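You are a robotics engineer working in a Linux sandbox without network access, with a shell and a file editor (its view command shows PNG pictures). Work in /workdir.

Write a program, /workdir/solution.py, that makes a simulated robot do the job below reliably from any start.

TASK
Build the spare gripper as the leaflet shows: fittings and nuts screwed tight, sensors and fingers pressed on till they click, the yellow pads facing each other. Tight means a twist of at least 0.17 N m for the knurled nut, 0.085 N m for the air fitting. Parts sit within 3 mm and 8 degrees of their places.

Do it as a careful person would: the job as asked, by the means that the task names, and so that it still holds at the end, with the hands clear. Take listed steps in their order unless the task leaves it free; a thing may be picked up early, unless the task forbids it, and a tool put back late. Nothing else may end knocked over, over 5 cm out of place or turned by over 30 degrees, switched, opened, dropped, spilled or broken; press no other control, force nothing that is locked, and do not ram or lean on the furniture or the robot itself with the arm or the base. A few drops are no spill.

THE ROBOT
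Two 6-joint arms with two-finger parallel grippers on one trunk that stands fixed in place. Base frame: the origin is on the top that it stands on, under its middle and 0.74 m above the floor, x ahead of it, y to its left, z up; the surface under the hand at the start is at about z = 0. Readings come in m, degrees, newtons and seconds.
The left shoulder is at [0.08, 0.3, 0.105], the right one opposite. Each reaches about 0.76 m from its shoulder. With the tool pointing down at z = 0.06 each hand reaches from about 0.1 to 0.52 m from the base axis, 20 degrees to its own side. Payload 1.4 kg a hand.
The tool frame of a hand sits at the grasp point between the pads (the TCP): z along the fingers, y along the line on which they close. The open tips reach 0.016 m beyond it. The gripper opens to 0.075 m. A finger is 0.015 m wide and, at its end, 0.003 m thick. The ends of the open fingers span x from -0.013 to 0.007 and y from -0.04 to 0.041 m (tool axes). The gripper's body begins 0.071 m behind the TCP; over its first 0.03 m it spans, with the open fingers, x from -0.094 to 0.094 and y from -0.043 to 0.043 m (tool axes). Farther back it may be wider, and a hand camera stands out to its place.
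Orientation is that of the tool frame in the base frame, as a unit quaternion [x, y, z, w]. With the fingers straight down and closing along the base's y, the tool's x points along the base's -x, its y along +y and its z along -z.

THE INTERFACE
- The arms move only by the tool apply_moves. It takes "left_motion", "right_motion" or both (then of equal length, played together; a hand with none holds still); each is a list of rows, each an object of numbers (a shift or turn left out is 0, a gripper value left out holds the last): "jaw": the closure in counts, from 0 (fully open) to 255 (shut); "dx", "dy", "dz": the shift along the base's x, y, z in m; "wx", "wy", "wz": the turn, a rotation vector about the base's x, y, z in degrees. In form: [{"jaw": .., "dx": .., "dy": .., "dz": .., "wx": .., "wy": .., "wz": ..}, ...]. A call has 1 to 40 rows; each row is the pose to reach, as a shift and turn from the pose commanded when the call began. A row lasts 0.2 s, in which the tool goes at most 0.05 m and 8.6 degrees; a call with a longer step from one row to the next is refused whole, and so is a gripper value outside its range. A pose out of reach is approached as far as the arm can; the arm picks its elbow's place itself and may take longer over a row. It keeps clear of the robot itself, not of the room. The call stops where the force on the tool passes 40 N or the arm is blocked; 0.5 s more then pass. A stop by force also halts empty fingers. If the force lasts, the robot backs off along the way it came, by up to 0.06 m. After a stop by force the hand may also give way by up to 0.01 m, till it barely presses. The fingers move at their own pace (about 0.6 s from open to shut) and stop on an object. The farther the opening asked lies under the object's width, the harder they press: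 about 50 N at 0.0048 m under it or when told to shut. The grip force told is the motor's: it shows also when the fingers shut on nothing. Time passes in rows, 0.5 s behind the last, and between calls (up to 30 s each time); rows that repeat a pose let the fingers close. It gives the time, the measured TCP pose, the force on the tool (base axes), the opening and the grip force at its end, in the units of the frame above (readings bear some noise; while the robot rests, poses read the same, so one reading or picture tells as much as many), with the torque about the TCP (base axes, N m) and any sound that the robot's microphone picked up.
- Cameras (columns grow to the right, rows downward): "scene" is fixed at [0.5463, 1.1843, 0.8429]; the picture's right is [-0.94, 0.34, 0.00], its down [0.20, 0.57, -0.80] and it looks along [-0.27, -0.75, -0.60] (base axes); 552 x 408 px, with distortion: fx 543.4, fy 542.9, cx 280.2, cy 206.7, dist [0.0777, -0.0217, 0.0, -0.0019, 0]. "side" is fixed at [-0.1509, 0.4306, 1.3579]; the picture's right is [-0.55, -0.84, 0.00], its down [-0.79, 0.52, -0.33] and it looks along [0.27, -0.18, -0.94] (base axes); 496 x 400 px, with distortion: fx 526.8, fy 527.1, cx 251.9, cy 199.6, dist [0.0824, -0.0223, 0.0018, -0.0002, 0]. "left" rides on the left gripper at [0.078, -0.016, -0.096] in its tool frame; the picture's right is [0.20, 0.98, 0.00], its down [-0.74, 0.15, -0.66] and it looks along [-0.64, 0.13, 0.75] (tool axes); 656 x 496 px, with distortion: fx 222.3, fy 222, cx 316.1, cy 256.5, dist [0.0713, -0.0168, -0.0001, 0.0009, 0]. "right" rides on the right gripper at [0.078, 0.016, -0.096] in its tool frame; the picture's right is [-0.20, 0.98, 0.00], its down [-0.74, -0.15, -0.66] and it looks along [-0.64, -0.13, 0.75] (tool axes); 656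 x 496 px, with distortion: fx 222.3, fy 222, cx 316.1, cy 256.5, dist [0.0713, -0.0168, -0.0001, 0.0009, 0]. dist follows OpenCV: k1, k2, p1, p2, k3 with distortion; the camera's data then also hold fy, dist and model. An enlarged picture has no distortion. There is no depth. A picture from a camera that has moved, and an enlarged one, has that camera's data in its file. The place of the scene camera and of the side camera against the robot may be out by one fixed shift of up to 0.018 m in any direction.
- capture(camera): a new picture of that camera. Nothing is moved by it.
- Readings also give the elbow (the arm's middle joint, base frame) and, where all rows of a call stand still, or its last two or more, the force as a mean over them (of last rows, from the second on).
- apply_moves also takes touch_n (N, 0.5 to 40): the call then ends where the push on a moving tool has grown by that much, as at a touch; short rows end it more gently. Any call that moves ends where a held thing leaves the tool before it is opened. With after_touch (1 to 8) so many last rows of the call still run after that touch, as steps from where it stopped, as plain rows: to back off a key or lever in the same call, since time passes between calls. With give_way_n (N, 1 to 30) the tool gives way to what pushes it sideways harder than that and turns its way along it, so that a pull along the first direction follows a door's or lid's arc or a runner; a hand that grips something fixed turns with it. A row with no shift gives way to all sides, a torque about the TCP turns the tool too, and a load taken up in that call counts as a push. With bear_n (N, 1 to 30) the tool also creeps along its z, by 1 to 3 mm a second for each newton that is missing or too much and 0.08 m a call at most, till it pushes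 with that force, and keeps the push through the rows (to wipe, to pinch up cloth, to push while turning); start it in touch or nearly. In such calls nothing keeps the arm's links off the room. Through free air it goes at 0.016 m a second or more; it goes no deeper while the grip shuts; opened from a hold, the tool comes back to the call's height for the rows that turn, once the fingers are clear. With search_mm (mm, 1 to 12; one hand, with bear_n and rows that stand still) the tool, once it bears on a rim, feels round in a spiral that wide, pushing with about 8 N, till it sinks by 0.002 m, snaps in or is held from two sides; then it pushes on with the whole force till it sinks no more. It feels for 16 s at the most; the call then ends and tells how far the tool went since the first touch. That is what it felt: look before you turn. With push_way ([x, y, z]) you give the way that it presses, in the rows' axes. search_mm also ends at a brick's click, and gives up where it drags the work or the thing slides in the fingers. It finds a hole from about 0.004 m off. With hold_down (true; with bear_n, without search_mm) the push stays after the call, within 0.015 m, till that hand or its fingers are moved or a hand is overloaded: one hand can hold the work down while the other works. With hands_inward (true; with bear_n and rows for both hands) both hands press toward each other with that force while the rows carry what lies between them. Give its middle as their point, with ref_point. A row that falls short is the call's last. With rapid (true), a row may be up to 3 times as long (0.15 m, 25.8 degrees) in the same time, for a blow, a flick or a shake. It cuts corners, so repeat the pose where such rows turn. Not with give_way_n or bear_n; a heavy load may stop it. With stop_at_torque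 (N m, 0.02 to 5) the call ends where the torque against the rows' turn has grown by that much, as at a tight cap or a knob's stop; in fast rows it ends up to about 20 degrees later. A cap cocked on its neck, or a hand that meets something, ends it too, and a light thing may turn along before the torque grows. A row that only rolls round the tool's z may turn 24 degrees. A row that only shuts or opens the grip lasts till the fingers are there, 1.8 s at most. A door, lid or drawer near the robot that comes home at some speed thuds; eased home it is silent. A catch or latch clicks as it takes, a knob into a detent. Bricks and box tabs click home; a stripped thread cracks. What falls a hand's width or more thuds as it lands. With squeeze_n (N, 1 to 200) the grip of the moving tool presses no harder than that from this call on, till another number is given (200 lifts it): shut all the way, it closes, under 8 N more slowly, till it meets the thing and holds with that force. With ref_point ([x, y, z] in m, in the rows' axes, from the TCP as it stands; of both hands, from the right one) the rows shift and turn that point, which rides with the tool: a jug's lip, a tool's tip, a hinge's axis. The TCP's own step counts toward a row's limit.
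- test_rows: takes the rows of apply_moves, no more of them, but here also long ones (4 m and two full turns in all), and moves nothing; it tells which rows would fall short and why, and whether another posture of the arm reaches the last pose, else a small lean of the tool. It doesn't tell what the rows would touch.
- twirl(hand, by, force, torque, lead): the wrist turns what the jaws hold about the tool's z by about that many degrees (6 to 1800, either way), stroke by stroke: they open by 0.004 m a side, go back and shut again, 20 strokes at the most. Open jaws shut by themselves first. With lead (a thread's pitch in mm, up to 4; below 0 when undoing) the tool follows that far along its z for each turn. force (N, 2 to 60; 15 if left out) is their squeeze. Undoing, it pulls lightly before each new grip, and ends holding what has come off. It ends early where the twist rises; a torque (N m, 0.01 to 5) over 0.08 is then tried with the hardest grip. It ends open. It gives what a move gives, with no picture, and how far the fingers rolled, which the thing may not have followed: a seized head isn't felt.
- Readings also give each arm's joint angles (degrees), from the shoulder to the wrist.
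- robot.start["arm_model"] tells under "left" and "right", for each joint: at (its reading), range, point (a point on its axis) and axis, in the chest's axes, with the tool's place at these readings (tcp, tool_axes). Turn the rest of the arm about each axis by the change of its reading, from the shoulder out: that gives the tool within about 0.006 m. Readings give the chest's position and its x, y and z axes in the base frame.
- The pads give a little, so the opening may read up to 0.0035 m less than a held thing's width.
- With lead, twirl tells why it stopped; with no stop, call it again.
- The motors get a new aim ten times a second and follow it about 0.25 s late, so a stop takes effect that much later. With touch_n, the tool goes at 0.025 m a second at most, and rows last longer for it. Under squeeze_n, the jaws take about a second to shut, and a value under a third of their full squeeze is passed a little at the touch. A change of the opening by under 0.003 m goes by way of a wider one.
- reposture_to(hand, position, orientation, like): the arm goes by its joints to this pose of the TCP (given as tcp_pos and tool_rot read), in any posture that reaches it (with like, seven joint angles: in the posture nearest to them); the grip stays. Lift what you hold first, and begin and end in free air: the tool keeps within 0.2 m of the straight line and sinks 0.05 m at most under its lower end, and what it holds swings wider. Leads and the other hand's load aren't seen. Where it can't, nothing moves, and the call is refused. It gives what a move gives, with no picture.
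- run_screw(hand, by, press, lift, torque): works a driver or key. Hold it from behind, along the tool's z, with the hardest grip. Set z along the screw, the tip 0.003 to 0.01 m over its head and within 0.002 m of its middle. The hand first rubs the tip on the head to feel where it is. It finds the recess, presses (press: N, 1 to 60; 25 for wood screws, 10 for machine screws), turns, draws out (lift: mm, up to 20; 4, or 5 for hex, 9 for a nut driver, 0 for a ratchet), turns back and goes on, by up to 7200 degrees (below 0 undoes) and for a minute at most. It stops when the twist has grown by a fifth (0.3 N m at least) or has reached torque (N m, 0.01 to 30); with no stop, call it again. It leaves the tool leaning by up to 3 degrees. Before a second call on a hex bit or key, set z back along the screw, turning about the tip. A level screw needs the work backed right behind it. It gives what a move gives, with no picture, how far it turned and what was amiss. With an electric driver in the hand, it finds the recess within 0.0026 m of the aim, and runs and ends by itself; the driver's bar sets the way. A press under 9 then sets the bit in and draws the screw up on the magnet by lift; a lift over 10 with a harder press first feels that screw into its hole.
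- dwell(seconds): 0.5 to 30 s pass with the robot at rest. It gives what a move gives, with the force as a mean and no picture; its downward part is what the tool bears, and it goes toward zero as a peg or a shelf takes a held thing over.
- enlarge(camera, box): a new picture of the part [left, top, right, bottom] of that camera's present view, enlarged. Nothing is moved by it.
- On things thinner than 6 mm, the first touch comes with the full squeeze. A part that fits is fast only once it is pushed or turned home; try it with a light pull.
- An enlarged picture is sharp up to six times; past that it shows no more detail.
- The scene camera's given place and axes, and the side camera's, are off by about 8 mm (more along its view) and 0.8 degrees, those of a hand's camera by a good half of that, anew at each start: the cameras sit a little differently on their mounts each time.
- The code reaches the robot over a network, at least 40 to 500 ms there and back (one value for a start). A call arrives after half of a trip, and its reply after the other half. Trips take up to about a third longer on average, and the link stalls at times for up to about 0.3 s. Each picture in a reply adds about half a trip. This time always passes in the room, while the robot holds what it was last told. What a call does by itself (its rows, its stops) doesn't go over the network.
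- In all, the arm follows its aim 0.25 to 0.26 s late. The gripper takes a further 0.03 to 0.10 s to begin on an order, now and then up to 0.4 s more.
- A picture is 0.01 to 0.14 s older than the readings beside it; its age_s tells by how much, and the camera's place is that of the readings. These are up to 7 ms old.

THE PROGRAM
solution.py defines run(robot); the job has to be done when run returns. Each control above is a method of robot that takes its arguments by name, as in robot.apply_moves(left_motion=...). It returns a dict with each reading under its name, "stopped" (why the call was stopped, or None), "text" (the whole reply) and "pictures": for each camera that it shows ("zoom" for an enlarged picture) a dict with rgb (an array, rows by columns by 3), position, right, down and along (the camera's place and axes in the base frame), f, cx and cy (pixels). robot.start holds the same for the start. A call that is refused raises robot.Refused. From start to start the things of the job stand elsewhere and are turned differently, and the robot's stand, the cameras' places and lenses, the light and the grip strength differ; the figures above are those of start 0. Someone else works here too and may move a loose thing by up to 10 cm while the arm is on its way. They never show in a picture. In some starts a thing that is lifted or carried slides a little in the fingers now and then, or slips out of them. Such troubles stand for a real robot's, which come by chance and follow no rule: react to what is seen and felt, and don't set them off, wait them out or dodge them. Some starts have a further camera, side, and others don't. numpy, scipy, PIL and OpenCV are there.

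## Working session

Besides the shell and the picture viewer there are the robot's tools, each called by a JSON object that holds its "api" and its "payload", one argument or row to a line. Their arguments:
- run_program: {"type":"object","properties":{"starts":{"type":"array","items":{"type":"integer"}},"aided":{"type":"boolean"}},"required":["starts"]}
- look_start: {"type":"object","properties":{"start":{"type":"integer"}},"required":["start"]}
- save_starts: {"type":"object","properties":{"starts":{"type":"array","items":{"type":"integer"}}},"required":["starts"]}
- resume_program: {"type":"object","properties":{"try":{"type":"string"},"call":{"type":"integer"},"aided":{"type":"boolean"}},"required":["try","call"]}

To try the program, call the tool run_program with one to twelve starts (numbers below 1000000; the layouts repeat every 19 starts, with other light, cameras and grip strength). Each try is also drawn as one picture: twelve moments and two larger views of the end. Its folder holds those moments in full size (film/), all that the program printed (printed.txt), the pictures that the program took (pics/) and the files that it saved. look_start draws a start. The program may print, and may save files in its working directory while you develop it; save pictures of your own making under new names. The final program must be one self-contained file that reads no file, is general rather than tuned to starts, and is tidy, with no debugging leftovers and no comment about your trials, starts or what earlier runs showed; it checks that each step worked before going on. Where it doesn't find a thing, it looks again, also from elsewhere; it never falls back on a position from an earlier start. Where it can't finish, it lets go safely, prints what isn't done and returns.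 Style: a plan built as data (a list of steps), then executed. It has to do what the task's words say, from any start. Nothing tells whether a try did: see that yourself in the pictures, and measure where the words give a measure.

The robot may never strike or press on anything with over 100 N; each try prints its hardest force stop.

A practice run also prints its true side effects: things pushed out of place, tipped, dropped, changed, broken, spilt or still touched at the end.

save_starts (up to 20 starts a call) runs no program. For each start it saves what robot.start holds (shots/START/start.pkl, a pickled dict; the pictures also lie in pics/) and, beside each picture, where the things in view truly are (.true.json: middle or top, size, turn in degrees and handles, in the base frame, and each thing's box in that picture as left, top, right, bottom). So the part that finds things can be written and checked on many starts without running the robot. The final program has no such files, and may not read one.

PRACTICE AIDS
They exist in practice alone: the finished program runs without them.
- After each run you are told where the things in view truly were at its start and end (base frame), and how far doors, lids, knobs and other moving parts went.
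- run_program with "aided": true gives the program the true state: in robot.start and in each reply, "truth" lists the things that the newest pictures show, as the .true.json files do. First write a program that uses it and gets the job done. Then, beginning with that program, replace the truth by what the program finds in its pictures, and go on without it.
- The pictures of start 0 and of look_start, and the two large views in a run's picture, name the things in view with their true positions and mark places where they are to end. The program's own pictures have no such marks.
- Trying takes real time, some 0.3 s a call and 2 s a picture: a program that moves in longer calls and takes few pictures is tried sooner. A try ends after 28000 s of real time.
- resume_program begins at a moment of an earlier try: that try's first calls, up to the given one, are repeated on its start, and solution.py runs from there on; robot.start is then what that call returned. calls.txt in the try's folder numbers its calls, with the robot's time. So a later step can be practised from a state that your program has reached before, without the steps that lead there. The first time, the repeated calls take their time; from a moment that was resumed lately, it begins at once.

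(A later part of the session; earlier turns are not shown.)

```bash
cd /workdir; cat route.py; cat find.py; cat shapes.py
```

```text
from find import *

LEANS = np.array([0, 7, -7, 15, -15, 25, -25, 35, -35, 45, -45, 90, -90, 135, -135])
TIPS = np.array([(4, 0, 15.5, 1), (-4, 0, 15.5, 1), (6.5, 0, 12.8, 1)])  # corners of the fingertips in the tool's frame
RELAY = 25.0  # the cost of setting a part down on the way


class Grip:
    """How a kind of part is held: the point between the pads, its width there and the yaws that suit it."""

    def __init__(self, point, width, yaws=range(0, 360, 15), alike=True):
        self.point, self.width, self.alike, self.opening = point, width, alike, min(width + 16, OPEN)
        self.yaws = np.array(yaws)
        self.tools = np.array([[upright(point, yaw, lean) @ pose(-10 * Z) for yaw in yaws] for lean in LEANS])

    def on(self, at):
        """The tool poses on a part at a pose, raised a little where the fingertips would touch the table."""
        tools = at @ self.tools
        tools[..., 2, 3] += (1.5 - (tools[..., 2, :] @ TIPS.T).min(-1)).clip(0, 5)
        return tools

    def merged(self, costs):
        """Costs by hand, lean and yaw, without the yaw where the part is alike at all of them."""
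        return costs.min(-1, keepdims=True) if self.alike else costs


GRIPS = {"fitting": Grip((0, 0, 19), 18), "pinion": Grip((0, 0, 20), 13.8), "dowel": Grip((0, 0, 24), 10),
         "nut": Grip((0, 0, 14), 24), "sensor": Grip((0, 0, 28), 16), "cover": Grip((0, 0, 7), 56, (0, 180)),
         "rack": Grip((-26, 0, 30), 9, (0, 90, 180, 270), alike=False),
         "finger": Grip((0, 7.85, 30), 21.5, (0, 180), alike=False)}


def grasp_costs(room, kind, at, rise, opening, skip=None, leans=180):
    """By hand, lean and yaw: how awkward it is to hold a part at a pose and to lift it straight up by rise."""
    tools = GRIPS[kind.name].on(at)
    costs = np.full((2,) + tools.shape[:2], np.inf)
    for hand, cost in zip(room.hands, costs):
        margin = np.minimum(hand.margin(tools), hand.margin(pose(Z * rise) @ tools))
        slant = np.degrees(np.arccos(-tools[..., 2, 2].clip(-1, 1)))
        fair = (margin > 0.5) & (slant < 50) & (np.abs(LEANS)[:, None] <= leans) & (np.abs(tools[..., 2, 1]) < 0.3)
        if fair.any():
            clear, height = room.clearance(hand, tools[fair], opening, skip)
            bearing, roll = hand.chain.posture(tools[fair])[0][:, (0, 5)].T
            cost[fair] = (0.25 * slant[fair] + 20 * np.abs(tools[fair][:, 2, 1]) + 0.1 * (-hand.sign * bearing - 60).clip(0)
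                          + 0.3 * (10 - margin[fair]).clip(0) + 0.01 * np.abs(roll) + (np.abs(roll) - 105).clip(0)
                          + 0.06 * (14 - clear).clip(0) ** 2 + np.where(clear < 0, 40, 0)
                          + np.where((clear < -12) | (height < 0), np.inf, 0))
        cost += room.aversion(hand, tools)
    return costs


def site_costs(room, step):
    """The same for a part on its way into the assembly; a screw wants room to turn, and is worth a detour."""
    grip, at = GRIPS[step.kind], room.housing.at @ step.site
    costs = grasp_costs(room, KINDS[step.kind], at, step.entry + 4, grip.width + step.play, leans=25)
    if step.thread:
        roomy = (costs < 40) & (np.array([hand.margin(grip.on(at)) for hand in room.hands]) > 4)
        free = np.cumprod([np.roll(roomy, i, -1) for i in range(9)], 0).sum(0)
        costs = costs + 2 * (9 - free) + np.where(free < 3, 30, 0)
        costs = 3.5 * (costs - min(costs.min(), 99))
    return costs


def eased(room, hand, part, grasp):
    """A grasp, shifted and turned a little where that keeps the fingers farther from the neighbours."""
    turns = (0, 5, -5) if part.stance.upright and not part.kind.period else (0,)
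    options = [(part.at @ flat(0, 0, 0, by) @ grasp, shift, by) for shift in (0, 1.5, -1.5, 3, -3) for by in turns]
    tools = np.array([pose(shift * unit(np.cross(Z, tool[:3, 1]))) @ tool for tool, shift, _ in options])
    clear = room.clearance(hand, tools, GRIPS[part.kind.name].opening, part)[0]
    merit = np.minimum(clear, 5) - [0.2 * abs(shift) + 0.02 * abs(by) for _, shift, by in options]
    return tools[np.nan_to_num(merit, nan=-99).argmax()]


def free_rests(room, part):
    """Poses in which the part could be set down: open spots for either hand and for both, at several turns."""
    spots = np.mgrid[130:400:15, -360:361:15, 10:11].reshape(3, -1).T.astype(float)
    space = room.distance(spots, part) - part.kind.reach
    merit = np.minimum(space, 55) - 0.05 * np.abs(spots[:, 0] - 250) - 100 * (space < 6)
    chosen = []
    for lane in (-220, -60, 60, 220):
        best = np.argmax(merit - 0.12 * np.abs(spots[:, 1] - lane))
        chosen += [spots[best]] * int(space[best] > 6)
        merit[np.linalg.norm(spots - spots[best], axis=1) < 60] -= 30
    stances = [min((s for s in part.kind.stances if s.upright), key=lambda s: s.rest[2, 3])] + ([] if part.stance.upright else
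                                        [s for s in part.kind.stances if abs(s.rest[2, 2]) < 0.5])
    return [(flat(x, y, 0, yaw) @ pose(-carry(stance.rest, part.kind.middle) * (1, 1, 0)) @ stance.rest, stance)
            for x, y, _ in chosen for stance in stances
            for yaw in range(0, part.kind.period or 360, 45) if not (yaw and stance.upright and part.kind.period < 90)]


Route = namedtuple("Route", "cost hand grasp goal stance")


def plan_route(room, part, step):
    route = best_route(room, part, step)
    if np.isinf(route.cost):
        raise Lost(part)
    return route


def best_route(room, part, step):
    """The next carry that brings a part nearer to its site.

    It gives the hand, the tool's pose on the part, and the part's goal: on the table in a stance, else in the housing.
    """
    grip = GRIPS[part.kind.name]
    here = grasp_costs(room, part.kind, part.at, 10, grip.opening, part)
    for hand, cost in zip(room.hands, here):
        cost -= 5 * near(grip.on(part.at), hand.tool, 70, 9)
    if part.stance.upright and part.kind.period:
        here[..., grip.yaws % min(part.kind.period, 90) > 0] = np.inf
    ends = [(step.site, None, site_costs(room, step))]
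    onward = np.array([0.0])
    if (grip.merged(here) + grip.merged(ends[0][2])).min() > RELAY:
        ends += [(at, stance, grasp_costs(room, part.kind, at, 10, grip.opening, part)) for at, stance in free_rests(room, part)]
        onward = np.r_[0, np.full(len(ends) - 1, np.inf)]
    costs = np.array([grip.merged(cost) for _, _, cost in ends])
    for _ in range(3):
        held = (costs + onward[:, None, None, None]).min(0)
        onward[1:] = RELAY + (costs[1:] + held).min((1, 2, 3))
    totals = costs + onward[:, None, None, None] + grip.merged(here)
    end, side, lean, yaw = np.unravel_index(totals.argmin(), totals.shape)
    goal, stance, there = ends[end]
    first, last = (here[side, lean].argmin(), there[side, lean].argmin()) if grip.alike else (yaw, yaw)
    return Route(totals.min(), room.hands[side], inv(part.at) @ grip.on(part.at)[lean, first],
                 goal @ grip.tools[lean, last] @ inv(grip.tools[lean, first]), stance)
from room import *

TABLE = (-40, 640, -640, 640)
# Tool poses from which the left hand overlooks its side (x, y, z, yaw, lean); the right hand mirrors them.
SURVEY = [(360, 290, 235, 0, 20), (340, 130, 235, -25, 20), (180, 130, 185, -100, 13), (215, 170, 175, -40, 7),
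          (350, 300, 190, 65, 22), (225, 330, 130, 100, 15), (235, 300, 165, 0, 5)]
GROUPS = [("housing", "cover", "holder"), ("nut", "pinion", "fitting"), ("sensor", "finger"), ("rack", "dowel")]


class Finder:
    """Finds the parts in the hand cameras' pictures."""

    def __init__(self, room):
        self.room, self.missing = room, [kind for kind in KINDS.values() for _ in range(kind.count)]
        self.misses, self.clues, self.random = [], [], np.random.default_rng(0)

    def survey(self):
        """The first look at the table."""
        views = []
        for hand in self.room.hands:
            for index, (x, y, z, yaw, lean) in enumerate(SURVEY):
                with suppress(Blocked):
                    hand.swing([upright((x, y * hand.sign, z), yaw * hand.sign, lean)], opening=OPEN)
                if not index:
                    hand.find_camera()
                views.append(hand.look())
            hand.table = table_colour(views[-len(SURVEY):])
        self.calibrate(views)
        self.take_stock(views, TABLE)
        self.missing = [kind for kind in self.missing if kind.name != "holder"]

    def calibrate(self, views):
        """Learns the arms' errors from the parts of striking colour, which even a single view shows well."""
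        marks = {}
        for names in (("cover",), ("sensor",), ("nut", "pinion"), ("fitting",)):
            found = [c for view in views for kind in map(KINDS.get, names)
                     for c in spot(kind, kind.stances[:1], [view.hand.place(view)], TABLE, marks, 3, 3.0) if c.worth > 0.55]
            for candidate in sorted(found, key=lambda c: -c.worth):
                sighting = candidate.sightings[0]
                view = sighting.view.hand.place(sighting.view)
                at = view.pose @ sighting.relative
                apart = {part: np.linalg.norm(part.at[:2, 3] - at[:2, 3]) for part in marks}
                alike = sorted((part for part in marks if part.kind is candidate.kind), key=apart.get)
                known = next((part for part in alike if view not in marks[part] and part.learn(sighting, 20)), None)
                if known:
                    marks[known].append(view)
                elif len(alike) < candidate.kind.count and candidate.worth > 0.6 and min(apart.values(), default=99) > 25:
                    part = Part(candidate.kind, self.room.calibration)
                    part.put(at, candidate.stance)
                    part.learn(sighting)
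                    marks[part] = [view]

    def take_stock(self, views, area, dropped=None):
        """Adds the missing parts that the views show: those that clearly stand upright, then those that a close look bears out."""
        for sure in (True, False):
            for names in GROUPS:
                looks = 8
                for candidate in self.candidates(views, area, names, dropped, sure):
                    if candidate.kind not in self.missing or any(map(candidate.clashes, self.room.parts)):
                        continue
                    if candidate.worth > 0.6:
                        self.add(candidate)
                    elif not sure and looks and candidate.worth > 0.3:
                        looks -= 1
                        self.inspect(candidate)
            self.room.clutter.carve([view.hand.place(view) for view in views], self.room.parts)

    def candidates(self, views, area, names, dropped, upright):
        """The guesses at missing parts of some kinds, the best first."""
        for view in views:
            view.hand.place(view)
        found = [candidate for kind in dict.fromkeys(self.missing) if kind.name in names
                 for candidate in spot(kind, kind.stances[:1] if upright and kind is not dropped else kind.stances, views, area,
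                                       self.room.parts, self.missing.count(kind) + (18 if kind.name == "dowel" else 3))]
        for candidate in found:
            candidate.worth -= 0.12 * (candidate.stance is not candidate.kind.stances[0] and candidate.kind is not dropped)
            candidate.worth -= 0.15 * self.missed(candidate)
        return sorted(found, key=lambda candidate: -candidate.worth)

    def missed(self, candidate):
        """How often a part of this kind was looked for in vain at this place."""
        return sum(kind is candidate.kind and np.linalg.norm(place[:2] - candidate.middle[:2]) < 12 for kind, place in self.misses)

    def inspect(self, candidate):
        """Takes a close look at a doubtful candidate from a safe distance, and adds the part if it is there."""
        kind, (x, y, _) = candidate.kind, candidate.middle
        points = carry(candidate.at, kind.shape.points[::len(kind.shape.points) // 12])
        options = sorted(self.vantages(), key=lambda option: -self.shown(*option, points, 70 + kind.reach).sum())
        hand = next((hand for hand, tool in options[:3] if self.visit(hand, tool)), None)
        if hand:
            view, span = hand.look(candidate.middle, 2.6 * kind.reach + 45), kind.reach
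            guesses = [candidate] + spot(kind, kind.stances, [view], (x - span, x + span, y - span, y + span), self.room.parts, 3)
            best = max((guess.prove(view) for guess in guesses), key=attrgetter("worth"))
            note("inspect", view, kind.shape, best.at, best.sightings[0].match, screens=[([k for k, v in SHAPES.items() if v is s], a) for s, a, _ in candidate.screens], stance=kind.stances.index(best.stance), guess=candidate.at, table=hand.table, truth=ROBOT.truths[0])
            say("inspect", kind.name, kind.stances.index(candidate.stance), (round(x), round(y)), "->", kind.stances.index(best.stance), best.middle, "proof", round(best.worth, 2), true_gap(best))
            if best.worth > 0.57 and not any(map(best.clashes, self.room.parts)):
                return self.add(best)
        self.misses.append((kind, np.array([x, y])))

    def add(self, candidate):
        room = self.room
        part = Part(candidate.kind, room.calibration, candidate.worth)
        part.put(candidate.at, candidate.stance, (6, 6, 10))
        for sighting in candidate.sightings:
            if sighting.worth > 0.5 and sighting.seen > 0.7:
                part.learn(sighting, 20)
        room.parts.append(part)
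        self.missing.remove(part.kind)
        say("found", part.kind.name, part.kind.stances.index(part.stance), part.middle, round(yaw_of(part.at)), round(part.worth, 2), true_gap(part))
        if part.stance is KINDS["cover"].stances[0] and not room.all(REST.name):
            rest = Part(REST, room.calibration)
            rest.put(part.at, REST.stances[0], (0, 0, 0))
            room.parts.append(rest)

    def forget(self, part, place):
        """Counts a part as missing near a place; what was taken for it is clutter till the table is seen there."""
        self.missing.append(part.kind)
        self.clues.append((part.kind, place, part not in self.room.parts))
        if part in self.room.parts:
            self.room.parts.remove(part)
            self.room.clutter.heights[self.room.clutter.under(part)] = 30
            self.misses.append((part.kind, part.middle))

    def require(self, *names):
        """Makes sure that the lost parts are found again, and that a part of each of these kinds is known."""
        while self.clues:
            if self.clues[0][0] in self.missing:
                self.search(*self.clues[0])
            self.clues.pop(0)
        for name in names:
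            if not self.room.all(name):
                self.search(next(kind for kind in self.missing if kind.name == name))

    def search(self, kind, near=None, dropped=False):
        """Looks for a missing part from new places: round a point if one is given, then all over the table."""
        rounds = [] if near is None else [(near[0] + np.array([-r, r]), near[1] + np.array([-r, r]), count)
                                          for r, count in ((125, 4), (230, 7))]
        before = self.missing.count(kind)
        for xs, ys, count in rounds + [(TABLE[:2], TABLE[2:], 14)] * 3:
            area = (*np.clip(xs, *TABLE[:2]), *np.clip(ys, *TABLE[2:]))
            self.take_stock(self.overlook(area, count), area, kind if dropped else None)
            if self.missing.count(kind) < before:
                return
        raise Hopeless(f"the {kind.name} can't be found")

    def vantages(self):
        """Hands and tool poses all over the table that are well clear of everything."""
        options = []
        for hand in self.room.hands:
            polars = self.random.uniform((-120, 110, 90, -35, 0, -105), (120, 480, 240, 0, 0, 105), (1200, 6))
            tools = np.array([hand.chain.tool(polar) for polar in polars])
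            tools = tools[hand.margin(tools) > 4]
            options += [(hand, tool) for tool in tools[np.minimum(*self.room.clearance(hand, tools, OPEN)) > 30]]
        return options

    def shown(self, hand, tool, points, enough):
        """How well a hand's camera would show each point (0 to 1); nearer than enough is no better."""
        hand.lens.pose = tool @ hand.mount()
        eye, pixels = hand.lens.pose[:3, 3], hand.lens.project(points)
        shown = ((pixels > np.add(WIDE[:2], 25)) & (pixels < np.subtract(WIDE[2:], 25))).all(1)
        for shape, at, reach in [(claw_shape(OPEN), tool, np.inf)] + [(p.shape, p.at, p.kind.reach + 30) for p in self.large()]:
            close = shown & (np.linalg.norm(points - at[:3, 3], axis=1) < reach)
            if close.any():
                shown[close] = ~shape.hides(carry(inv(at), eye), carry(inv(at), points[close]), 3)
        return shown * np.minimum(enough / np.linalg.norm(points - eye, axis=1), 1) ** 2

    def large(self):
        return [part for part in self.room.parts if part.kind.name in GROUPS[0]]

    def visit(self, hand, tool):
        """Takes a hand to a pose for a look; tells whether it got there."""
        with suppress(Blocked):
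            self.room.park(self.room.other(hand))
            self.room.travel(hand, tool, None if hand.hold else OPEN)
            return True

    def overlook(self, area, count):
        """Views that together show an area well, each part of it from several sides, and most of all the nooks."""
        cells = np.mgrid[area[0]:area[1]:16, area[2]:area[3]:16, 12:13].reshape(3, -1).T.astype(float)
        need = 1.0 * (self.room.clutter.distance(cells + 60 * Z) > 0) + 0.3
        for part in self.large():
            need += 6 * (part.shape.distance(carry(inv(part.at), cells)) < 25)
        options, chosen = [(hand, tool, self.shown(hand, tool, cells, 250)) for hand, tool in self.vantages()], []
        for _ in range(count):
            apart = lambda tool: min([np.linalg.norm(tool[:3, 3] - other[:3, 3]) for _, other in chosen] + [110])
            hand, tool, shown = max(options, key=lambda option: option[2] @ need * apart(option[1]))
            chosen.append((hand, tool))
            need = need * (1 - 0.7 * shown)
        chosen.sort(key=lambda choice: (choice[0].sign, choice[0].chain.polar(choice[1])[0]))
        views = [hand.look() for hand, tool in chosen if self.visit(hand, tool)]
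        for view in views: note("over", view, more=[], n=id(view))
        return views
from vis import *

TOP = 38.0  # height of the housing's top face; the housing's frame lies in that face


def housing_shape():
    s = Shape(2.0).block(-85, 85, -33.9, 33.9, -27.4, -12, "b")
    s.loop([(-85, -33.9, 0), (85, -33.9, 0), (85, 33.9, 0), (-85, 33.9, 0)])
    s.block(-41.9, 41.9, -68.9, -33.9, -27.4, 0.2, "tsb")
    s.paint("slate").block(-39.9, 39.9, 33.9, 64, -27.4, 0.1, "tsb").paint("grey")
    for k in (1, -1):
        s.block(k * 58.2, k * 85, -33.9, 33.9, -12, 0).block(-58.2, 58.2, k * 25.2, k * 33.9, -12, 0)
        s.block(k * 15, k * 58.2, -9.5, 9.5, -12, -0.4).block(k * 38.35, k * 58.2, -k * 9.5, -k * 25.2, -12, -0.4, "t")
        s.line((k * 58.2, -33.9, 0), (k * 58.2, 33.9, 0)).line((-58.2, k * 25.2, 0), (58.2, k * 25.2, 0))
        s.line((k * 15, -9.5, -0.4), (k * 15, 9.5, -0.4)).line((k * 15, k * 9.5, -0.4), (k * 58.2, k * 9.5, -0.4))
        s.line((k * 85, 33.9, 0), (k * 85, 33.9, -27.4)).line((k * 85, -33.9, 0), (k * 85, -33.9, -27.4))
        s.ring(5.3, 0, k * 71.15, -k * 18).ring(6.55, 0.2, k * 25, -53.9).ring(6.4, 0.1, k * 25, 52.2)
        s.barrel(2.7, 0, 21.35, k * 71.2, k * 14.1, "st")
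    return s.barrel(2.95, -12, 7)


def cover_shape():
    s = Shape(2.0).paint("orange").block(-85, 85, -27.9, 27.9, 0, 8, "tsb").ring(7.8, 8)
    for k in (1, -1):
        s.ring(5.7, 8, k * 71.2, -k * 18).ring(3.6, 8, k * 71.2, k * 14.1)
        s.loop([(k * x, k * y, 8) for x, y in ((18.1, 10.7), (54.2, 10.7), (54.2, 24), (18.1, 24))])
    return s


def fitting_shape():
    s = Shape(0.7).paint("blue").barrel(7.97, 32.3, 36, edges="st").ring(3.96, 36).paint("chrome")
    s.barrel(6.3, 1.3, 8, edges="sb").barrel(8.27, 24.2, 32.3, edges="st")
    corners = [(10.4 * np.cos(a), 10.4 * np.sin(a)) for a in np.arange(6) * np.pi / 3]
    for z in (8, 24.2):
        s.loop([(x, y, z) for x, y in corners])
    for x, y in corners:
        s.line((x, y, 8), (x, y, 24.2))
    return s.solid([(x, y, z) for x, y in corners for z in (8, 24.2)])


def pinion_shape():
    return Shape(0.7).paint("brass").barrel(6.9, 12, 26, edges="st").ring(3.3, 26).barrel(10.1, 0, 12, edges="sb")


def rack_shape():
    s = Shape(1.0).paint("steel").block(-38, 38, -7.2, 7.2, 0, 11.5, "tsb").block(-32.8, -19.2, -5.3, 5.3, 11.5, 21.5, "st")
    return s.block(-30.5, -21.5, -4.5, 4.5, 21.5, 35, "st").block(-29, -23, -3, 3, 35, 36, "t")


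def dowel_shape():
    return Shape(0.6).paint("steel").barrel(5, 1.2, 26.7, edges="stb").ring(3.7, 28).barrel(3.7, 0, 28, edges="")


def nut_shape():
    return Shape(0.7).paint("brass").barrel(12.1, 6.3, 17.8, edges="stb").ring(3.4, 18).barrel(7.5, 0, 6.3, edges="sb")


def sensor_shape():
    s = Shape(0.7).paint("yellow").barrel(7.95, 17.6, 38, edges="sb").ring(6.5, 40.3).paint("chrome")
    return s.barrel(5.95, 0.5, 17.6, edges="sb").barrel(4.6, 38, 47, edges="st").ring(3.6, 47)


def finger_shape():
    s = Shape(1.2).paint("yellow").block(7.8, 10.4, -1.95, 17.6, 40, 67, "tsb")
    s.paint("black").block(-10.15, 7.8, -18.5, 18.5, 0, 20.8, "tsb")
    root = [(-10.15, -2.9, 20.8), (7.8, -2.9, 20.8), (7.8, 18.6, 20.8), (-10.15, 18.6, 20.8)]
    tip = [(-2.7, -2.9, 68), (7.8, -2.9, 68), (7.8, 18.6, 68), (-2.7, 18.6, 68)]
    for a, b in zip(root, tip):
        s.line(a, b)
    waist = list(0.6 * np.array(root) + 0.4 * np.array(tip))
    return s.loop(tip).solid(root + waist).solid(waist + tip)


def holder_shape():
    s = Shape(2.0).block(-66, 66, -42, 42, 0, 26, "tsb")
    for x in (-48, 0, 48):
        s.ring(6.5, 26, x, -24).ring(6.5, 26, x, 24)
    return s


def rest_shape():
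    return Shape().block(-65, -55, -34, 34, 0, 12).block(55, 65, -34, 34, 0, 12)


def mast_shape():
    return Shape().barrel(49, 0, 31).barrel(40, 31, 88).barrel(19, 88, 900)


@lru_cache
def claw_shape(width):
    """The robot's own two fingers at an opening, in the tool's frame."""
    s = Shape(1.0)
    for k in (1, -1):
        def at(*corners):
            return [(x, k * (width / 2 + y), z) for x, y, z in corners]
        s.line(*at((6.5, 3.0, 11.1), (6.5, 7.4, -13.5))).line(*at((6.5, 7.4, -13.5), (6.5, 20.5, -45)))
        s.line(*at((6.5, -0.3, 11.1), (6.5, 2.7, -45))).line(*at((-6.1, -0.3, 12.75), (-43.2, 1.5, -30)))
        s.line(*at((6.7, -0.3, 12.8), (6.7, 3.0, 12.8)))
        s.solid(at((6.5, -0.3, 12.8), (6.5, 3, 12.8), (4, -0.3, 15), (-4, -0.3, 15), (-4, 3, 15),
                   (6.5, 7.4, -13.5), (6.5, 1, -13.5), (-29, 0.8, -13.5), (-29, 7.4, -13.5)))
        s.solid(at((6.5, 7.4, -13.5), (6.5, 1, -13.5), (-29, 0.8, -13.5), (-29, 7.4, -13.5),
                   (6.5, 3, -52), (6.5, 23.5, -52), (-62, 2.5, -52), (-62, 23.5, -52)))
    return s.block(-94, 7, -50, 50, -100, -64)
```

```bash
cd /workdir; cat room.py; cat sight.py; cat x8.py; cat x5.py
```

```text
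from hand import *

MAST = mast_shape()


@lru_cache
def gripper_balls(sign, opening):
    """Balls (x, y, z, radius) that fill a gripper with its camera, in the tool's frame."""
    balls = [(88, -16 * sign, -108, 24), (50, -8 * sign, -118, 20), (-44, 0, -128, 40)]
    balls += [(x, y, -82, 22) for x in (-70, -42, -14) for y in (-30, 0, 30)]
    for k in (1, -1):
        balls += [(x, k * (opening / 2 + 12), -64, 12) for x in np.linspace(-76, -5, 6)]
        for z in (14, 10, 5, 0, -6, -13, -21, -30, -42):
            radius, back = np.interp(z, (-52, -13.5, 15.5), (11.8, 3.7, 1.5)), np.interp(z, (-52, 0, 15.5), (-62, -15, -4))
            count = int((6.5 - back) / (2 * radius + 2)) + 1
            balls += [(x, k * (opening / 2 + radius), z, radius) for x in np.linspace(back + radius, 6.5 - radius, count)]
    return np.array(balls, float)


def placed(tools, balls):
    centres = balls[:, :3] @ tools[:, :3, :3].transpose(0, 2, 1) + tools[:, None, :3, 3]
    return np.concatenate([centres, 0 * centres[..., :1] + balls[:, 3:]], -1)


def arm_balls(hand, tools):
    """For each tool pose, the balls of the foot and upper arm, and those of the forearm and wrist."""
    _, points, axes = hand.chain.posture(tools)

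    def row(a, b, radii):
        shares = np.linspace(0, 1, len(radii))
        return np.stack([np.c_[a + (b - a) * share, np.full(len(a), r)] for share, r in zip(shares, radii)], 1)
    foot, shoulder, elbow, knuckle, wrist, _ = points.transpose(1, 0, 2)
    return (np.hstack([row(foot + 20 * Z, shoulder, (50, 50, 64)), row(shoulder, elbow, [33] * 7)]),
            np.hstack([row(elbow, knuckle, [33] * 7), row(wrist, wrist + 55 * axes[:, 4], (40, 40))]))


def between(these, those):
    """The least gap between two sets of balls."""
    apart = np.linalg.norm(these[..., :, None, :3] - those[..., None, :, :3], axis=-1)
    return (apart - these[..., :, None, 3] - those[..., None, :, 3]).min((-2, -1))


class Clutter:
    """How high the unknown things stand: all room is taken but that through which bare table was seen.

    What isn't a wall is taken to slope back from its foot, as the leaflet does.
    """
    CELL, CORNER, SIZE = 5.0, np.array([-150, -750]), (180, 300)
    LEVELS = (0, 15, 30, 45, 65, 90, 120, 150, 180, 220, 260, 300, 600)

    def __init__(self):
        self.cells = np.dstack([*(np.indices(self.SIZE) * self.CELL + self.CORNER[:, None, None]), np.zeros(self.SIZE)])
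        self.heights, self.spaces = np.full(self.SIZE, 600.0), None

    def carve(self, views, parts):
        """Frees the room that these views show to be empty but for the known parts."""
        strange, masked = np.zeros((2, *self.SIZE), bool)
        for view in views:
            known = grown(sum(silhouette(view, part.shape, part.at) for part in parts), 9)
            other = cv2.blur(view.paints.share("bare"), (5, 5)) < 0.5
            bare = view.paints.free & ~grown(other, 4)
            marks = np.dstack([bare, view.paints.free & other & ~known, known]).astype(np.float32)
            for level in self.LEVELS[:-3]:
                points = self.cells + Z * level
                seen = sample(marks, view.project(points), cv2.BORDER_CONSTANT) > 0.5
                seen &= ((points - view.pose[:3, 3]) @ view.pose[:3, 2:3] > 40) & (level < view.pose[2, 3] - 30)
                self.heights[seen[..., 0] & (self.heights > level)] = level
                if not level:
                    strange, masked = strange | seen[..., 1], masked | seen[..., 2]
        self.heights[masked & ~strange] = 0
        for part in parts:
            self.heights[self.under(part)] = 0
        if self.spaces is None:
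            self.heights[~strange & (self.cells[..., 0] < 430) & (np.abs(self.cells[..., 1]) < 430)] = 0
        heights = cv2.morphologyEx(self.heights, cv2.MORPH_OPEN, np.ones((2, 2)))
        wall = cv2.erode(np.uint8(heights > 300), np.ones((self.SIZE[0] * 2 // 3, 1)), borderValue=0).any(0)
        heights[self.cells[..., 0] < 110] = 0
        slope = 1.73 * self.CELL * cv2.distanceTransform(np.uint8(heights > 0), cv2.DIST_L2, 5)
        heights = np.where(wall, 600, np.minimum(heights, 20 + slope))
        self.spaces = [(cv2.distanceTransform(np.uint8(heights <= level), cv2.DIST_L2, 5) - 0.5) * self.CELL
                       for level in self.LEVELS[:-1]]

    def under(self, part):
        outline = cv2.convexHull(carry(part.at, part.shape.corners())[:, :2].astype(np.float32))
        corners = self.cell(outline[:, 0])[:, ::-1].astype(np.int32)
        return grown(cv2.fillConvexPoly(np.zeros(self.SIZE, np.uint8), corners, 1), 2)

    def cell(self, points):
        return np.clip(((points[..., :2] - self.CORNER) / self.CELL).round().astype(int), 0, np.subtract(self.SIZE, 1))

    def distance(self, points):
        rows, columns = np.moveaxis(self.cell(points), -1, 0)
        return np.min([np.hypot(space[rows, columns].clip(0), (points[..., 2] - top).clip(0))
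                       for space, top in zip(self.spaces, self.LEVELS[1:])], 0)


class Room:
    """What stands on the table, and the arms' ways among it."""

    def __init__(self, robot):
        self.calibration = Calibration()
        self.hands = [Hand(robot, side, self.calibration) for side in ("left", "right")]
        self.parts, self.clutter = [], Clutter()
        self.intent, self.shunned = None, []  # the hand and tool pose last aimed at, and those at which work went wrong

    def all(self, name):
        return [part for part in self.parts if part.kind.name == name]

    @property
    def housing(self):
        return self.all("housing")[0]

    def other(self, hand):
        return self.hands[self.hands[0] is hand]

    def aversion(self, hand, tools):
        """The cost of trying again what has gone wrong before."""
        return sum(cost * near(tools, tool, 30, 20) + 5 * near(tools, tool, 30, 179)
                   for whose, tool, cost in self.shunned if whose is hand)

    def distance(self, points, skip=None):
        """How far points are from all things but one part; beyond 80 mm it isn't exact."""
        result, near = self.clutter.distance(points), np.linalg.norm(points[..., :2], axis=-1) < 130
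        result[near] = np.minimum(result[near], MAST.distance(points[near]))
        for part in self.parts:
            near = np.linalg.norm(points - part.middle, axis=-1) < part.kind.reach + 80
            if part is not skip and near.any():
                result[near] = np.minimum(result[near], part.shape.distance(carry(inv(part.at), points[near])))
        return result

    def clearance(self, hand, tools, opening, skip=None, parked=True):
        """For each tool pose, the gap between the arm with its load and all things, and its height over the table.

        The other arm counts as parked, or else where it is.
        """
        gripper, (base, forearm) = gripper_balls(hand.sign, round(opening)), arm_balls(hand, tools)
        body = placed(tools, gripper[:12])
        balls = np.hstack([placed(tools, np.r_[gripper, hand.load]), forearm])
        other = self.other(hand)
        beside = (other.parking if parked else other.tool)[None]
        rest = np.hstack([*arm_balls(other, beside), placed(beside, gripper_balls(other.sign, OPEN)[:18])])
        gaps = [(self.distance(balls[..., :3], skip) - balls[..., 3]).min(1),
                between(np.hstack([body, forearm]), rest) - 22,
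                between(np.hstack([balls[:, :len(gripper):2], forearm[:, -2:]]), base) - 8]
        return np.min(gaps, 0), (balls[..., 2] - balls[..., 3]).min(1)

    def travel(self, hand, goal, opening=None):
        """Takes the tool to a pose by a way that keeps clear of everything."""
        ways = []
        for stations in self.ways(hand, goal):
            tools = np.array(sum((hand.chain.sweep(a, b, 0.4) for a, b in zip([hand.tool] + stations, stations)), [hand.tool]))
            clear = np.minimum(*self.clearance(hand, tools, max(hand.width, opening or 0), parked=False))
            ends = [(clear[end] - 2, np.linalg.norm(tools[:, :3, 3] - tools[end, :3, 3], axis=1)) for end in (0, -1)]
            wanted = np.min([np.minimum(there + 0.3 * away, 16) for there, away in ends], 0)
            margins = hand.margin(tools)
            lack = np.nan_to_num(wanted - clear, nan=99) + 50 * (margins.min() < min(margins[0], 0) - 2)
            cost = sum(half.max().clip(0) for half in np.array_split(lack + 2 * (np.minimum(wanted, 5) - clear).clip(0), 2))
            ways.append((np.nan_to_num(cost, nan=999), -lack.max(), stations))
            if cost <= 0:
                break
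        _, spare, stations = min(ways, key=lambda way: way[0])
        say("travel", hand.side, len(ways), round(spare, 1), goal[:3, 3])
        if spare < -14:
            raise Blocked(f"there is no clear way for the {hand.side} arm")
        self.calibration.loosen(hand.share[:6], 0.08)
        fresh = [b for a, b in zip([hand.tool] + stations, stations) if np.abs(gap(a, b)).max() > 0.1]
        hand.swing([hand.reading(station) for station in fresh or [goal]], opening=opening)

    @staticmethod
    def ways(hand, goal):
        """Lists of stations to a goal, the plainest first; a long way leads over the loose parts."""
        ends = np.array([hand.chain.polar(hand.tool), hand.chain.polar(goal)])
        far = np.linalg.norm(gap(goal, hand.tool)[:2]) > 70
        drawn_in, round_about = ends.copy(), np.array([ends[0], ends.mean(0), ends[1]])
        drawn_in[:, 1], round_about[1, 1] = ends[:, 1].clip(0, 330), ends[:, 1].max()
        levels = (0, 60, 85, 100, 120, 145, 170, 200)[2 * far:]
        uneven = [pair for level in levels[2::2] for pair in ((level, levels[0]), (levels[0], level))]
        for heights in [(level, level) for level in levels] + uneven:
            for polars in (ends, drawn_in, round_about):
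                rises = (np.linspace(*heights, len(polars)) - polars[:, 2]).clip(0)
                yield [hand.lifted(hand.chain.tool(polar), rise) for polar, rise in zip(polars, rises)] + [goal]

    def park(self, hand):
        if np.abs(gap(hand.parking, hand.tool)).max() > 30:
            self.travel(hand, hand.parking)

    def approach(self, hand, tool, rise, opening=None):
        """Takes a hand to so much above a pose, with the other one out of its way."""
        self.intent = hand, tool
        self.park(self.other(hand))
        self.travel(hand, hand.lifted(tool, rise), opening)
from shapes import *

# Log colour against the table's (green, red over green, blue over green), and the spread of each.
PAINTS = {"table": ((-0.03, 0, 0), (0.13, 0.035, 0.035)), "shade": ((-0.3, 0, 0), (0.3, 0.035, 0.035)),
          "grey": ((-0.1, 0.13, -0.12), (0.45, 0.04, 0.04)), "slate": ((-0.85, 0.12, -0.08), (0.3, 0.04, 0.04)),
          "mirror": ((-0.3, 0.03, -0.04), (0.5, 0.08, 0.07)), "black": ((-2.8, 0.1, -0.07), (0.7, 0.2, 0.2)),
          "orange": ((-0.55, 1.02, -1.7), (0.4, 0.12, 0.5)), "yellow": ((0.1, 0.24, -2.3), (0.45, 0.08, 0.7)),
          "brass": ((-0.65, 0.37, -1.2), (0.65, 0.09, 0.42)), "blue": ((0, -0.27, 0.3), (0.35, 0.1, 0.08)),
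          "coal": ((-1.5, 0.08, -0.06), (0.35, 0.07, 0.07))}
COATS = {"bare": ("table", "shade"), "grey": ("grey", "slate"), "slate": ("slate", "coal"),
         "black": ("black", "coal", "slate"), **{name: (name,) for name in ("orange", "yellow", "brass", "blue")}}


def chroma(rgb):
    tones = np.log(cv2.GaussianBlur(rgb.astype(np.float32), (0, 0), 1.0) + 4)
    return tones - tones[..., 1:2] * np.float32((1, 0, 1))


def pixel_grid(view, step):
    return np.mgrid[step // 2:view.rgb.shape[0]:step, step // 2:view.rgb.shape[1]:step][::-1].reshape(2, -1).T


def silhouette(view, shape, at, canvas=None, values=None):
    """Draws the solids of a shape, the nearest last, each with its paint's value. Steel mirrors but on its top."""
    canvas = np.zeros(view.rgb.shape[:2], np.uint8) if canvas is None else canvas
    solids = [(carry(at, corners), coat) for corners, _, coat in shape.solids]
    for corners, coat in sorted(solids, key=lambda solid: -np.linalg.norm(solid[0].mean(0) - view.pose[:3, 3])):
        if ((corners - view.pose[:3, 3]) @ view.pose[:3, 2]).min() > 5:
            pixels = (view.project(corners) * 8).round().astype(np.int32)
            if values and coat == "steel":
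                cv2.fillConvexPoly(canvas, cv2.convexHull(pixels), values["chrome"], shift=3)
                pixels = pixels[corners[:, 2] > corners[:, 2].max() - min(3.0, 0.5 * np.ptp(corners[:, 2]))]
            cv2.fillConvexPoly(canvas, cv2.convexHull(pixels), values[coat] if values else 1, shift=3)
    return canvas


def grown(mask, radius):
    size = 2 * int(max(radius, 1)) + 1
    return cv2.dilate(mask.astype(np.uint8), cv2.getStructuringElement(cv2.MORPH_ELLIPSE, (size, size))) > 0


def table_colour(views):
    """The commonest colour of the table in front of the robot, as one camera renders it."""
    tones = []
    for view in views:
        pixels = pixel_grid(view, 8)
        x, y, _ = view.hit(pixels).T
        tones.append(chroma(view.rgb)[tuple(pixels[(x > 60) & (x < 400) & (np.abs(y) < 400)].T[::-1])])
    tones = np.vstack(tones)
    mode = np.median(tones, 0)
    for width in (0.15, 0.08, 0.05, 0.03, 0.03):
        mode = np.average(tones, 0, np.exp(-0.5 * (((tones - mode) / (width, 0.5, width)) ** 2).sum(1)))
    return mode


class Paints:
    """For each pixel of a view, how likely it shows each paint."""

    def __init__(self, view, table):
        red, green, blue = cv2.split((chroma(view.rgb) - table).astype(np.float32))
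        self.free = ~grown(silhouette(view, *view.screens[0][:2]), 4) if view.screens else np.ones(red.shape, bool)
        weight = np.exp(-0.5 * (red ** 2 + blue ** 2) / 0.04 ** 2 - 0.5 * (green / 0.6) ** 2) * self.free
        smooth = lambda image: cv2.blur(cv2.blur(image.astype(np.float32), (41, 41)), (41, 41))
        green = green - smooth(weight * green) / (smooth(weight) + 0.01)
        odds = {name: np.exp(-0.5 * sum(((tone - m) / s) ** 2 for tone, m, s in zip((green, red, blue), mean, spread)))
                / np.prod(spread) ** 0.8 for name, (mean, spread) in PAINTS.items()}
        total = sum(odds.values()) + 0.1
        self.shares = {coat: (255 * sum(odds[name] for name in names) / total).astype(np.uint8) for coat, names in COATS.items()}
        glare = np.clip((view.rgb.min(2) - 205.0) * 8, 0, 255).astype(np.uint8)
        self.shares["steel"] = np.maximum(self.shares["grey"], glare)

    def share(self, coat, window=np.s_[:]):
        return self.shares[coat][window].astype(np.float32) / 255


def likeness(view, shape, at, screens=()):
    """How well a shape's paints fill its outline, with bare table around (0 to 1), and how much of it is in view."""
    corners, eye = carry(at, shape.corners()), view.pose[:3, 3]
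    if ((corners - eye) @ view.pose[:3, 2]).min() < 30:
        return 0.0, 0.0
    coats = {coat: i + 1 for i, coat in enumerate(sorted({coat for _, _, coat in shape.solids} | {"chrome"}))}
    margin, pixels = int(np.clip(4 * view.scale(at[:3, 3]), 4, 18)), view.project(corners)
    low, high = pixels.min(0) - margin, pixels.max(0) + margin
    (left, top), (right, bottom) = np.clip([low, high + 1], 0, view.rgb.shape[1::-1]).astype(int)
    if min(right - left, bottom - top) < margin:
        return 0.0, 0.0
    window = np.s_[top:bottom, left:right]
    labels, free = silhouette(view, shape, at, values=coats)[window], view.paints.free[window]
    rim = grown(labels, margin) & ~grown(labels, margin / 2)
    for other, where, _ in screens:
        outside = ~grown(silhouette(view, other, where)[window], 2)
        rim &= outside
        if other.hides(carry(inv(where), eye), carry(inv(where), corners)).any():
            free = free & outside
    owns = {coat: (labels == label) & free for coat, label in coats.items() if coat != "chrome"}
    fills = [(view.paints.share(coat, window)[own].mean(), own.sum() ** 0.7) for coat, own in owns.items() if own.any()]
    if not fills:
        return 0.0, 0.0
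    shares, weights = np.array(fills).T
    around = (view.paints.share("bare", window)[rim & free].sum() + 10) / ((rim & free).sum() + 20)
    seen = free[labels > 0].mean() * min(labels.size / np.prod(high - low), 1)
    return np.exp(np.average(np.log(shares + 0.03), weights=weights)) * (0.25 + 0.75 * around), seen


def overlay(views, coats, others, grid, size, levels):
    """For some levels, maps of some paints outside the other parts: their mean share in the views, and the share they agree on.

    grid takes a map's cells to x and y.
    """
    totals = np.zeros((len(levels), size[1], size[0], 3), np.float32)
    columns, rows = (np.arange(count, dtype=np.float32) for count in size)
    for view in views:
        known = np.zeros(view.rgb.shape[:2], np.uint8)
        for part in others:
            silhouette(view, part.shape, part.at, known)
        free = (view.paints.free & ~grown(known, 2)).astype(np.float32)
        share = cv2.blur(sum(map(view.paints.share, coats)), (2, 2))
        key = cv2.merge([share * free, np.log(share + 0.02) * free, free])
        camera = np.c_[np.r_[np.diag(view.focal), [[0, 0]]], np.r_[view.centre, 1]] @ inv(view.pose)[:3]
        for total, level in zip(totals, levels):
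            warp = np.c_[camera[:, :2], camera[:, 3] + camera[:, 2] * level] @ grid
            depth = np.add.outer(rows * np.float32(warp[2, 1]), columns * np.float32(warp[2, 0])) + np.float32(warp[2, 2])
            weight = np.where((depth > 60) & (depth < 520), 250 / depth.clip(60), 0)
            total += cv2.warpPerspective(key, warp, size, flags=cv2.INTER_LINEAR | cv2.WARP_INVERSE_MAP) * weight[..., None]
    shares, logs, weights = np.moveaxis(totals, -1, 0)
    return [dict(zip(levels, maps)) for maps in ((shares + 0.03) / (weights + 0.2), np.exp((logs - 0.2) / (weights + 0.2)))]


class Stance:
    """One way in which a kind of part rests on the table, with probe points in and around its main paints."""

    def __init__(self, shape, coats, rest, period):
        self.shape, self.coats, self.rest = shape, coats, rest
        self.upright = rest[2, 2] > 0.9
        corners = carry(rest, np.vstack([points for points, _, paint in shape.solids if paint in coats]))
        self.size = np.ptp(corners, axis=0)[:2].max()
        self.step = max(2.0, self.size / 28)
        self.yaws = np.arange(0, period, 6.0 if self.size > 100 else 10.0 if self.size > 50 else 15.0) if period else Z[:1]
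        low, high, margin = corners.min(0), corners.max(0), max(1.5 * self.step, 3.5)
        cloud = np.random.default_rng(0).uniform(low - 2 * margin, high + 2 * margin, (20000, 3))
        cloud[:, 2] = high[2] - 0.8 - 5 * np.floor((high[2] - cloud[:, 2]) / 5)
        local = carry(inv(rest), cloud)
        inner = cloud[(shape.distance(local, coats) < -0.5) & (shape.distance(local + 10 * rest[2, :3]) > 0)]
        levels, counts = np.unique(inner[:, 2], return_counts=True)
        self.levels, count = levels[np.argsort(-counts)[:3]], 15 if self.size > 100 else 8 if self.size > 30 else 4
        around = cloud[np.abs(shape.distance(local) - 1.5 * margin) < 0.5 * margin]
        sector = np.argmax((around - (low + high) / 2) / (high - low + 3 * margin) @ np.array([X, Y, -X, -Y]).T, 1)
        self.probes = [points[np.isin(points[:, 2], self.levels)][:count * (4 if points is inner else 1)]
                       for points in [inner] + [around[sector == k] for k in range(4)]]

    def sweep(self, views, area, others, most):
        """Likely spots in an area (x, x, y, y) by paint alone: for each its score and a few poses."""
        border = int(np.linalg.norm(np.vstack(self.probes)[:, :2], axis=1).max() / self.step) + 1
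        width, height = (int((area[i + 1] - area[i]) / self.step) + 1 for i in (0, 2))
        grid = np.array([[self.step, 0, area[0] - border * self.step], [0, self.step, area[2] - border * self.step], [0, 0, 1]])
        mean, agreed = overlay(views, self.coats, others, grid, (width + 2 * border, height + 2 * border), self.levels)

        def paint(maps, probes, yaw):
            cells = (probes @ turn(Z * yaw).T / self.step).round().astype(int) + border
            return sum(maps[z][y:y + height, x:x + width] for (x, y, _), z in zip(cells, probes[:, 2])) / len(probes)

        scores = np.zeros((len(self.yaws), height, width), np.float32)
        for score, yaw in zip(scores, self.yaws):
            sides = [paint(agreed, probes, yaw) for probes in self.probes[1:]]
            score += paint(mean, self.probes[0], yaw) - 0.15 * sum(sides) - 0.4 * np.max(sides, 0)
        spots, near = [], int((0.5 * self.size + 5) / self.step)
        while len(spots) < most and scores.max() > 0.2:
            _, y, x = np.unravel_index(scores.argmax(), scores.shape)
            top, left = max(y - near, 0), max(x - near, 0)
            local, poses = scores[:, top:y + near, left:x + near], []
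            spots.append((local.max(), poses))
            while len(poses) < 6 and local.max() > 0.7 * spots[-1][0]:
                j, y, x = np.unravel_index(local.argmax(), local.shape)
                poses.append(flat(area[0] + (left + x) * self.step, area[2] + (top + y) * self.step, 0, self.yaws[j]) @ self.rest)
                local[np.abs(wrap(self.yaws - self.yaws[j])) < 25] = 0
            local[:] = 0
        return spots


class Sighting:
    """A shape fitted in a view, starting from a pose; worth (0 to 1) tells how convincing it is."""

    def __init__(self, view, shape, start, spread, reach, screens=()):
        self.view, self.shape, self.screens = view, shape, screens
        self.at, self.match, certainty = fit(view, shape, start, spread, reach, view.screens + list(screens))
        self.noise = np.linalg.inv(certainty - 0.999 * np.diag(1 / np.asarray(spread, float) ** 2))
        self.relative = inv(view.pose) @ self.at

    @cached_property
    def likeness(self):
        return likeness(self.view, self.shape, self.view.pose @ self.relative, self.screens)

    @property
    def seen(self):
        return self.likeness[1]

    @property
    def worth(self):
        return (self.match * self.likeness[0]) ** 0.5

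    @property
    def proof(self):
        """The stricter measure for a close view: edges on every side and of every direction, and bare table around."""
        view, at = self.view, self.view.pose @ self.relative
        scale = view.scale(at[:3, 3])
        width = max(1.5, 0.4 * scale)
        edges = Edges(view, self.shape, at, 3 * width, view.screens + list(self.screens), 2.0 if scale > 3 else 1.0)
        if len(edges.points) < 10:
            return 0.0
        support, weakest = edges.support(at, width), []
        for vectors, period in ((edges.normals, 180), (edges.pixels - edges.pixels.mean(0), 360)):
            bearings = np.degrees(np.arctan2(vectors[:, 1], vectors[:, 0]))
            sectors = np.abs(wrap(bearings - np.arange(12)[:, None] * period / 12, period)) < period / 6
            weakest.append(((sectors @ support + 1) / (sectors.sum(1) + 2)).min())
        own = silhouette(view, self.shape, at)
        rim = grown(own, 6 * scale) & ~grown(own, 2 * scale) & view.paints.free
        for other, where, _ in self.screens:
            rim &= ~grown(silhouette(view, other, where), 2 * scale)
        bare = (view.paints.share("bare")[rim].sum() + 10) / (rim.sum() + 20)
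        return (support.mean() ** 2 * np.prod(weakest) * bare ** 2 * self.likeness[0]) ** (1 / 7)


def seek(view, shape, guess, spread, span, screens=(), spins=(0,), by="worth"):
    """The best sighting of a shape within span mm of a guess."""
    starts = [at for spin in spins
              for at in likely_places(view, shape, guess @ flat(0, 0, 0, spin), span, view.screens + list(screens))]
    return max((Sighting(view, shape, at, spread, span / 8 + 1, screens) for at in starts), key=attrgetter(by))
FAULT={'drop':False}
RNG=[None]
_swing=Hand.swing
def swing(self,stations,**options):
    if self.hold and FAULT['drop']:
        FAULT['drop']=False
        self.allow(0.2); reads=[self.aim]
        for station in stations: reads+=self.chain.sweep(reads[-1],station)+[station]
        k=int(RNG[0].integers(1,max(2,int(len(reads)*0.6)))); part=self.hold.part
        if k>1: self.play(reads[1:k],**options)
        say('INJECT drop',part.kind.name,k,len(reads),self.hold.at[:3,3])
        self.play((reads[k:]+[reads[-1]])[:2],opening=self.width+8); self.grip(0)
        ROBOT.capture(camera='scene'); say('INJECT now',[(np.round(np.multiply(t['centre'],1000)).tolist(),t['yaw'],t['tilt']) for t in ROBOT.truth if NAMES.get(t['name']) in (part.kind.name,'housing')])
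        raise Dropped(part,self.tool[:3,3])
    return _swing(self,stations,**options)
Hand.swing=swing
def displace(room,part):
    r=RNG[0]
    for _ in range(300):
        d=r.uniform(15,100); a=r.uniform(0,360); at=pose(turn(Z*a)@X*d)@part.at@flat(0,0,0,r.uniform(-25,25))
        pts=carry(at,part.shape.points[::5])
        if room.distance(pts,part).min()>12 and 110<at[0,3]<420 and abs(at[1,3])<480:
            say('INJECT move',part.kind.name,part.at[:2,3],'->',at[:2,3],round(yaw_of(inv(part.at)@at)))
            part.put(at,part.stance,(1,1,1)); return
def verdict(robot):
    robot.capture(camera='scene')
    say('VERDICT',' '.join(f"{s.kind[:3]}{truth_of(s).split(' H ')[0][4:].replace(' yaw ','y').replace(' tilt ','t').replace(' ',',')}" for s in PLAN))
def run(robot):
    robot=begin(robot); B=Builder(robot); B.finder.survey()
    r=RNG[0]=np.random.default_rng(int(abs(robot.start['left_tcp_pos'][0]*1e4+robot.start['right_tcp_pos'][2]*1e6)))
    order=[2,3,4,5,7,8,10,12]
    faults=dict(zip(r.permutation(order).tolist(),['drop']*5+['part','housing']))
    print=lambda *a:None
    for i in order:
        step=PLAN[i]; checkpoint(B,str(i)); say('=====',step.name,f'cpu {time.process_time():.0f}',faults.get(i))
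        FAULT['drop']=faults.get(i)=='drop'
        if faults.get(i)=='housing' and B.room.all('housing'): displace(B.room,B.room.housing)
        if faults.get(i)=='part' and B.room.all(step.kind): displace(B.room,min(B.room.all(step.kind),key=lambda part: best_route(B.room,part,step).cost))
        try: B.carry_out(step)
        except Exception as e:
            say('FAILED',repr(e),[f'{f.name}:{f.lineno}' for f in traceback.extract_tb(e.__traceback__)]); B.finder.clues=[]
            B.withdraw()
            if i in (3,4): break
    B.withdraw()
    say('DONE',f'cpu {time.process_time():.0f}'); verdict(ROBOT)
_print=print
def print(*a,**k):
    if 'file' in k: _print(*a,**k)
def verdict(robot):
    robot.capture(camera='scene')
    say('VERDICT',' '.join(f"{s.kind[:3]}{truth_of(s).split(' H ')[0][4:].replace(' yaw ','y').replace(' tilt ','t').replace(' ',',')}" for s in PLAN))
def steps(B,which):
    for i in which:
        step=PLAN[i]; checkpoint(B,str(i)); say('=====',step.name,f'cpu {time.process_time():.0f}')
        try: B.carry_out(step)
        except Exception as e:
            say('FAILED',e,[f'{f.name}:{f.lineno}' for f in traceback.extract_tb(e.__traceback__)]); print('failed',step.name,e); return
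    for h in B.room.hands: B.room.park(h)
    say('DONE',f'cpu {time.process_time():.0f}'); print('done'); verdict(ROBOT)
def run(robot):
    robot=begin(robot); B=Builder(robot); B.finder.survey(); steps(B,range(14))
```

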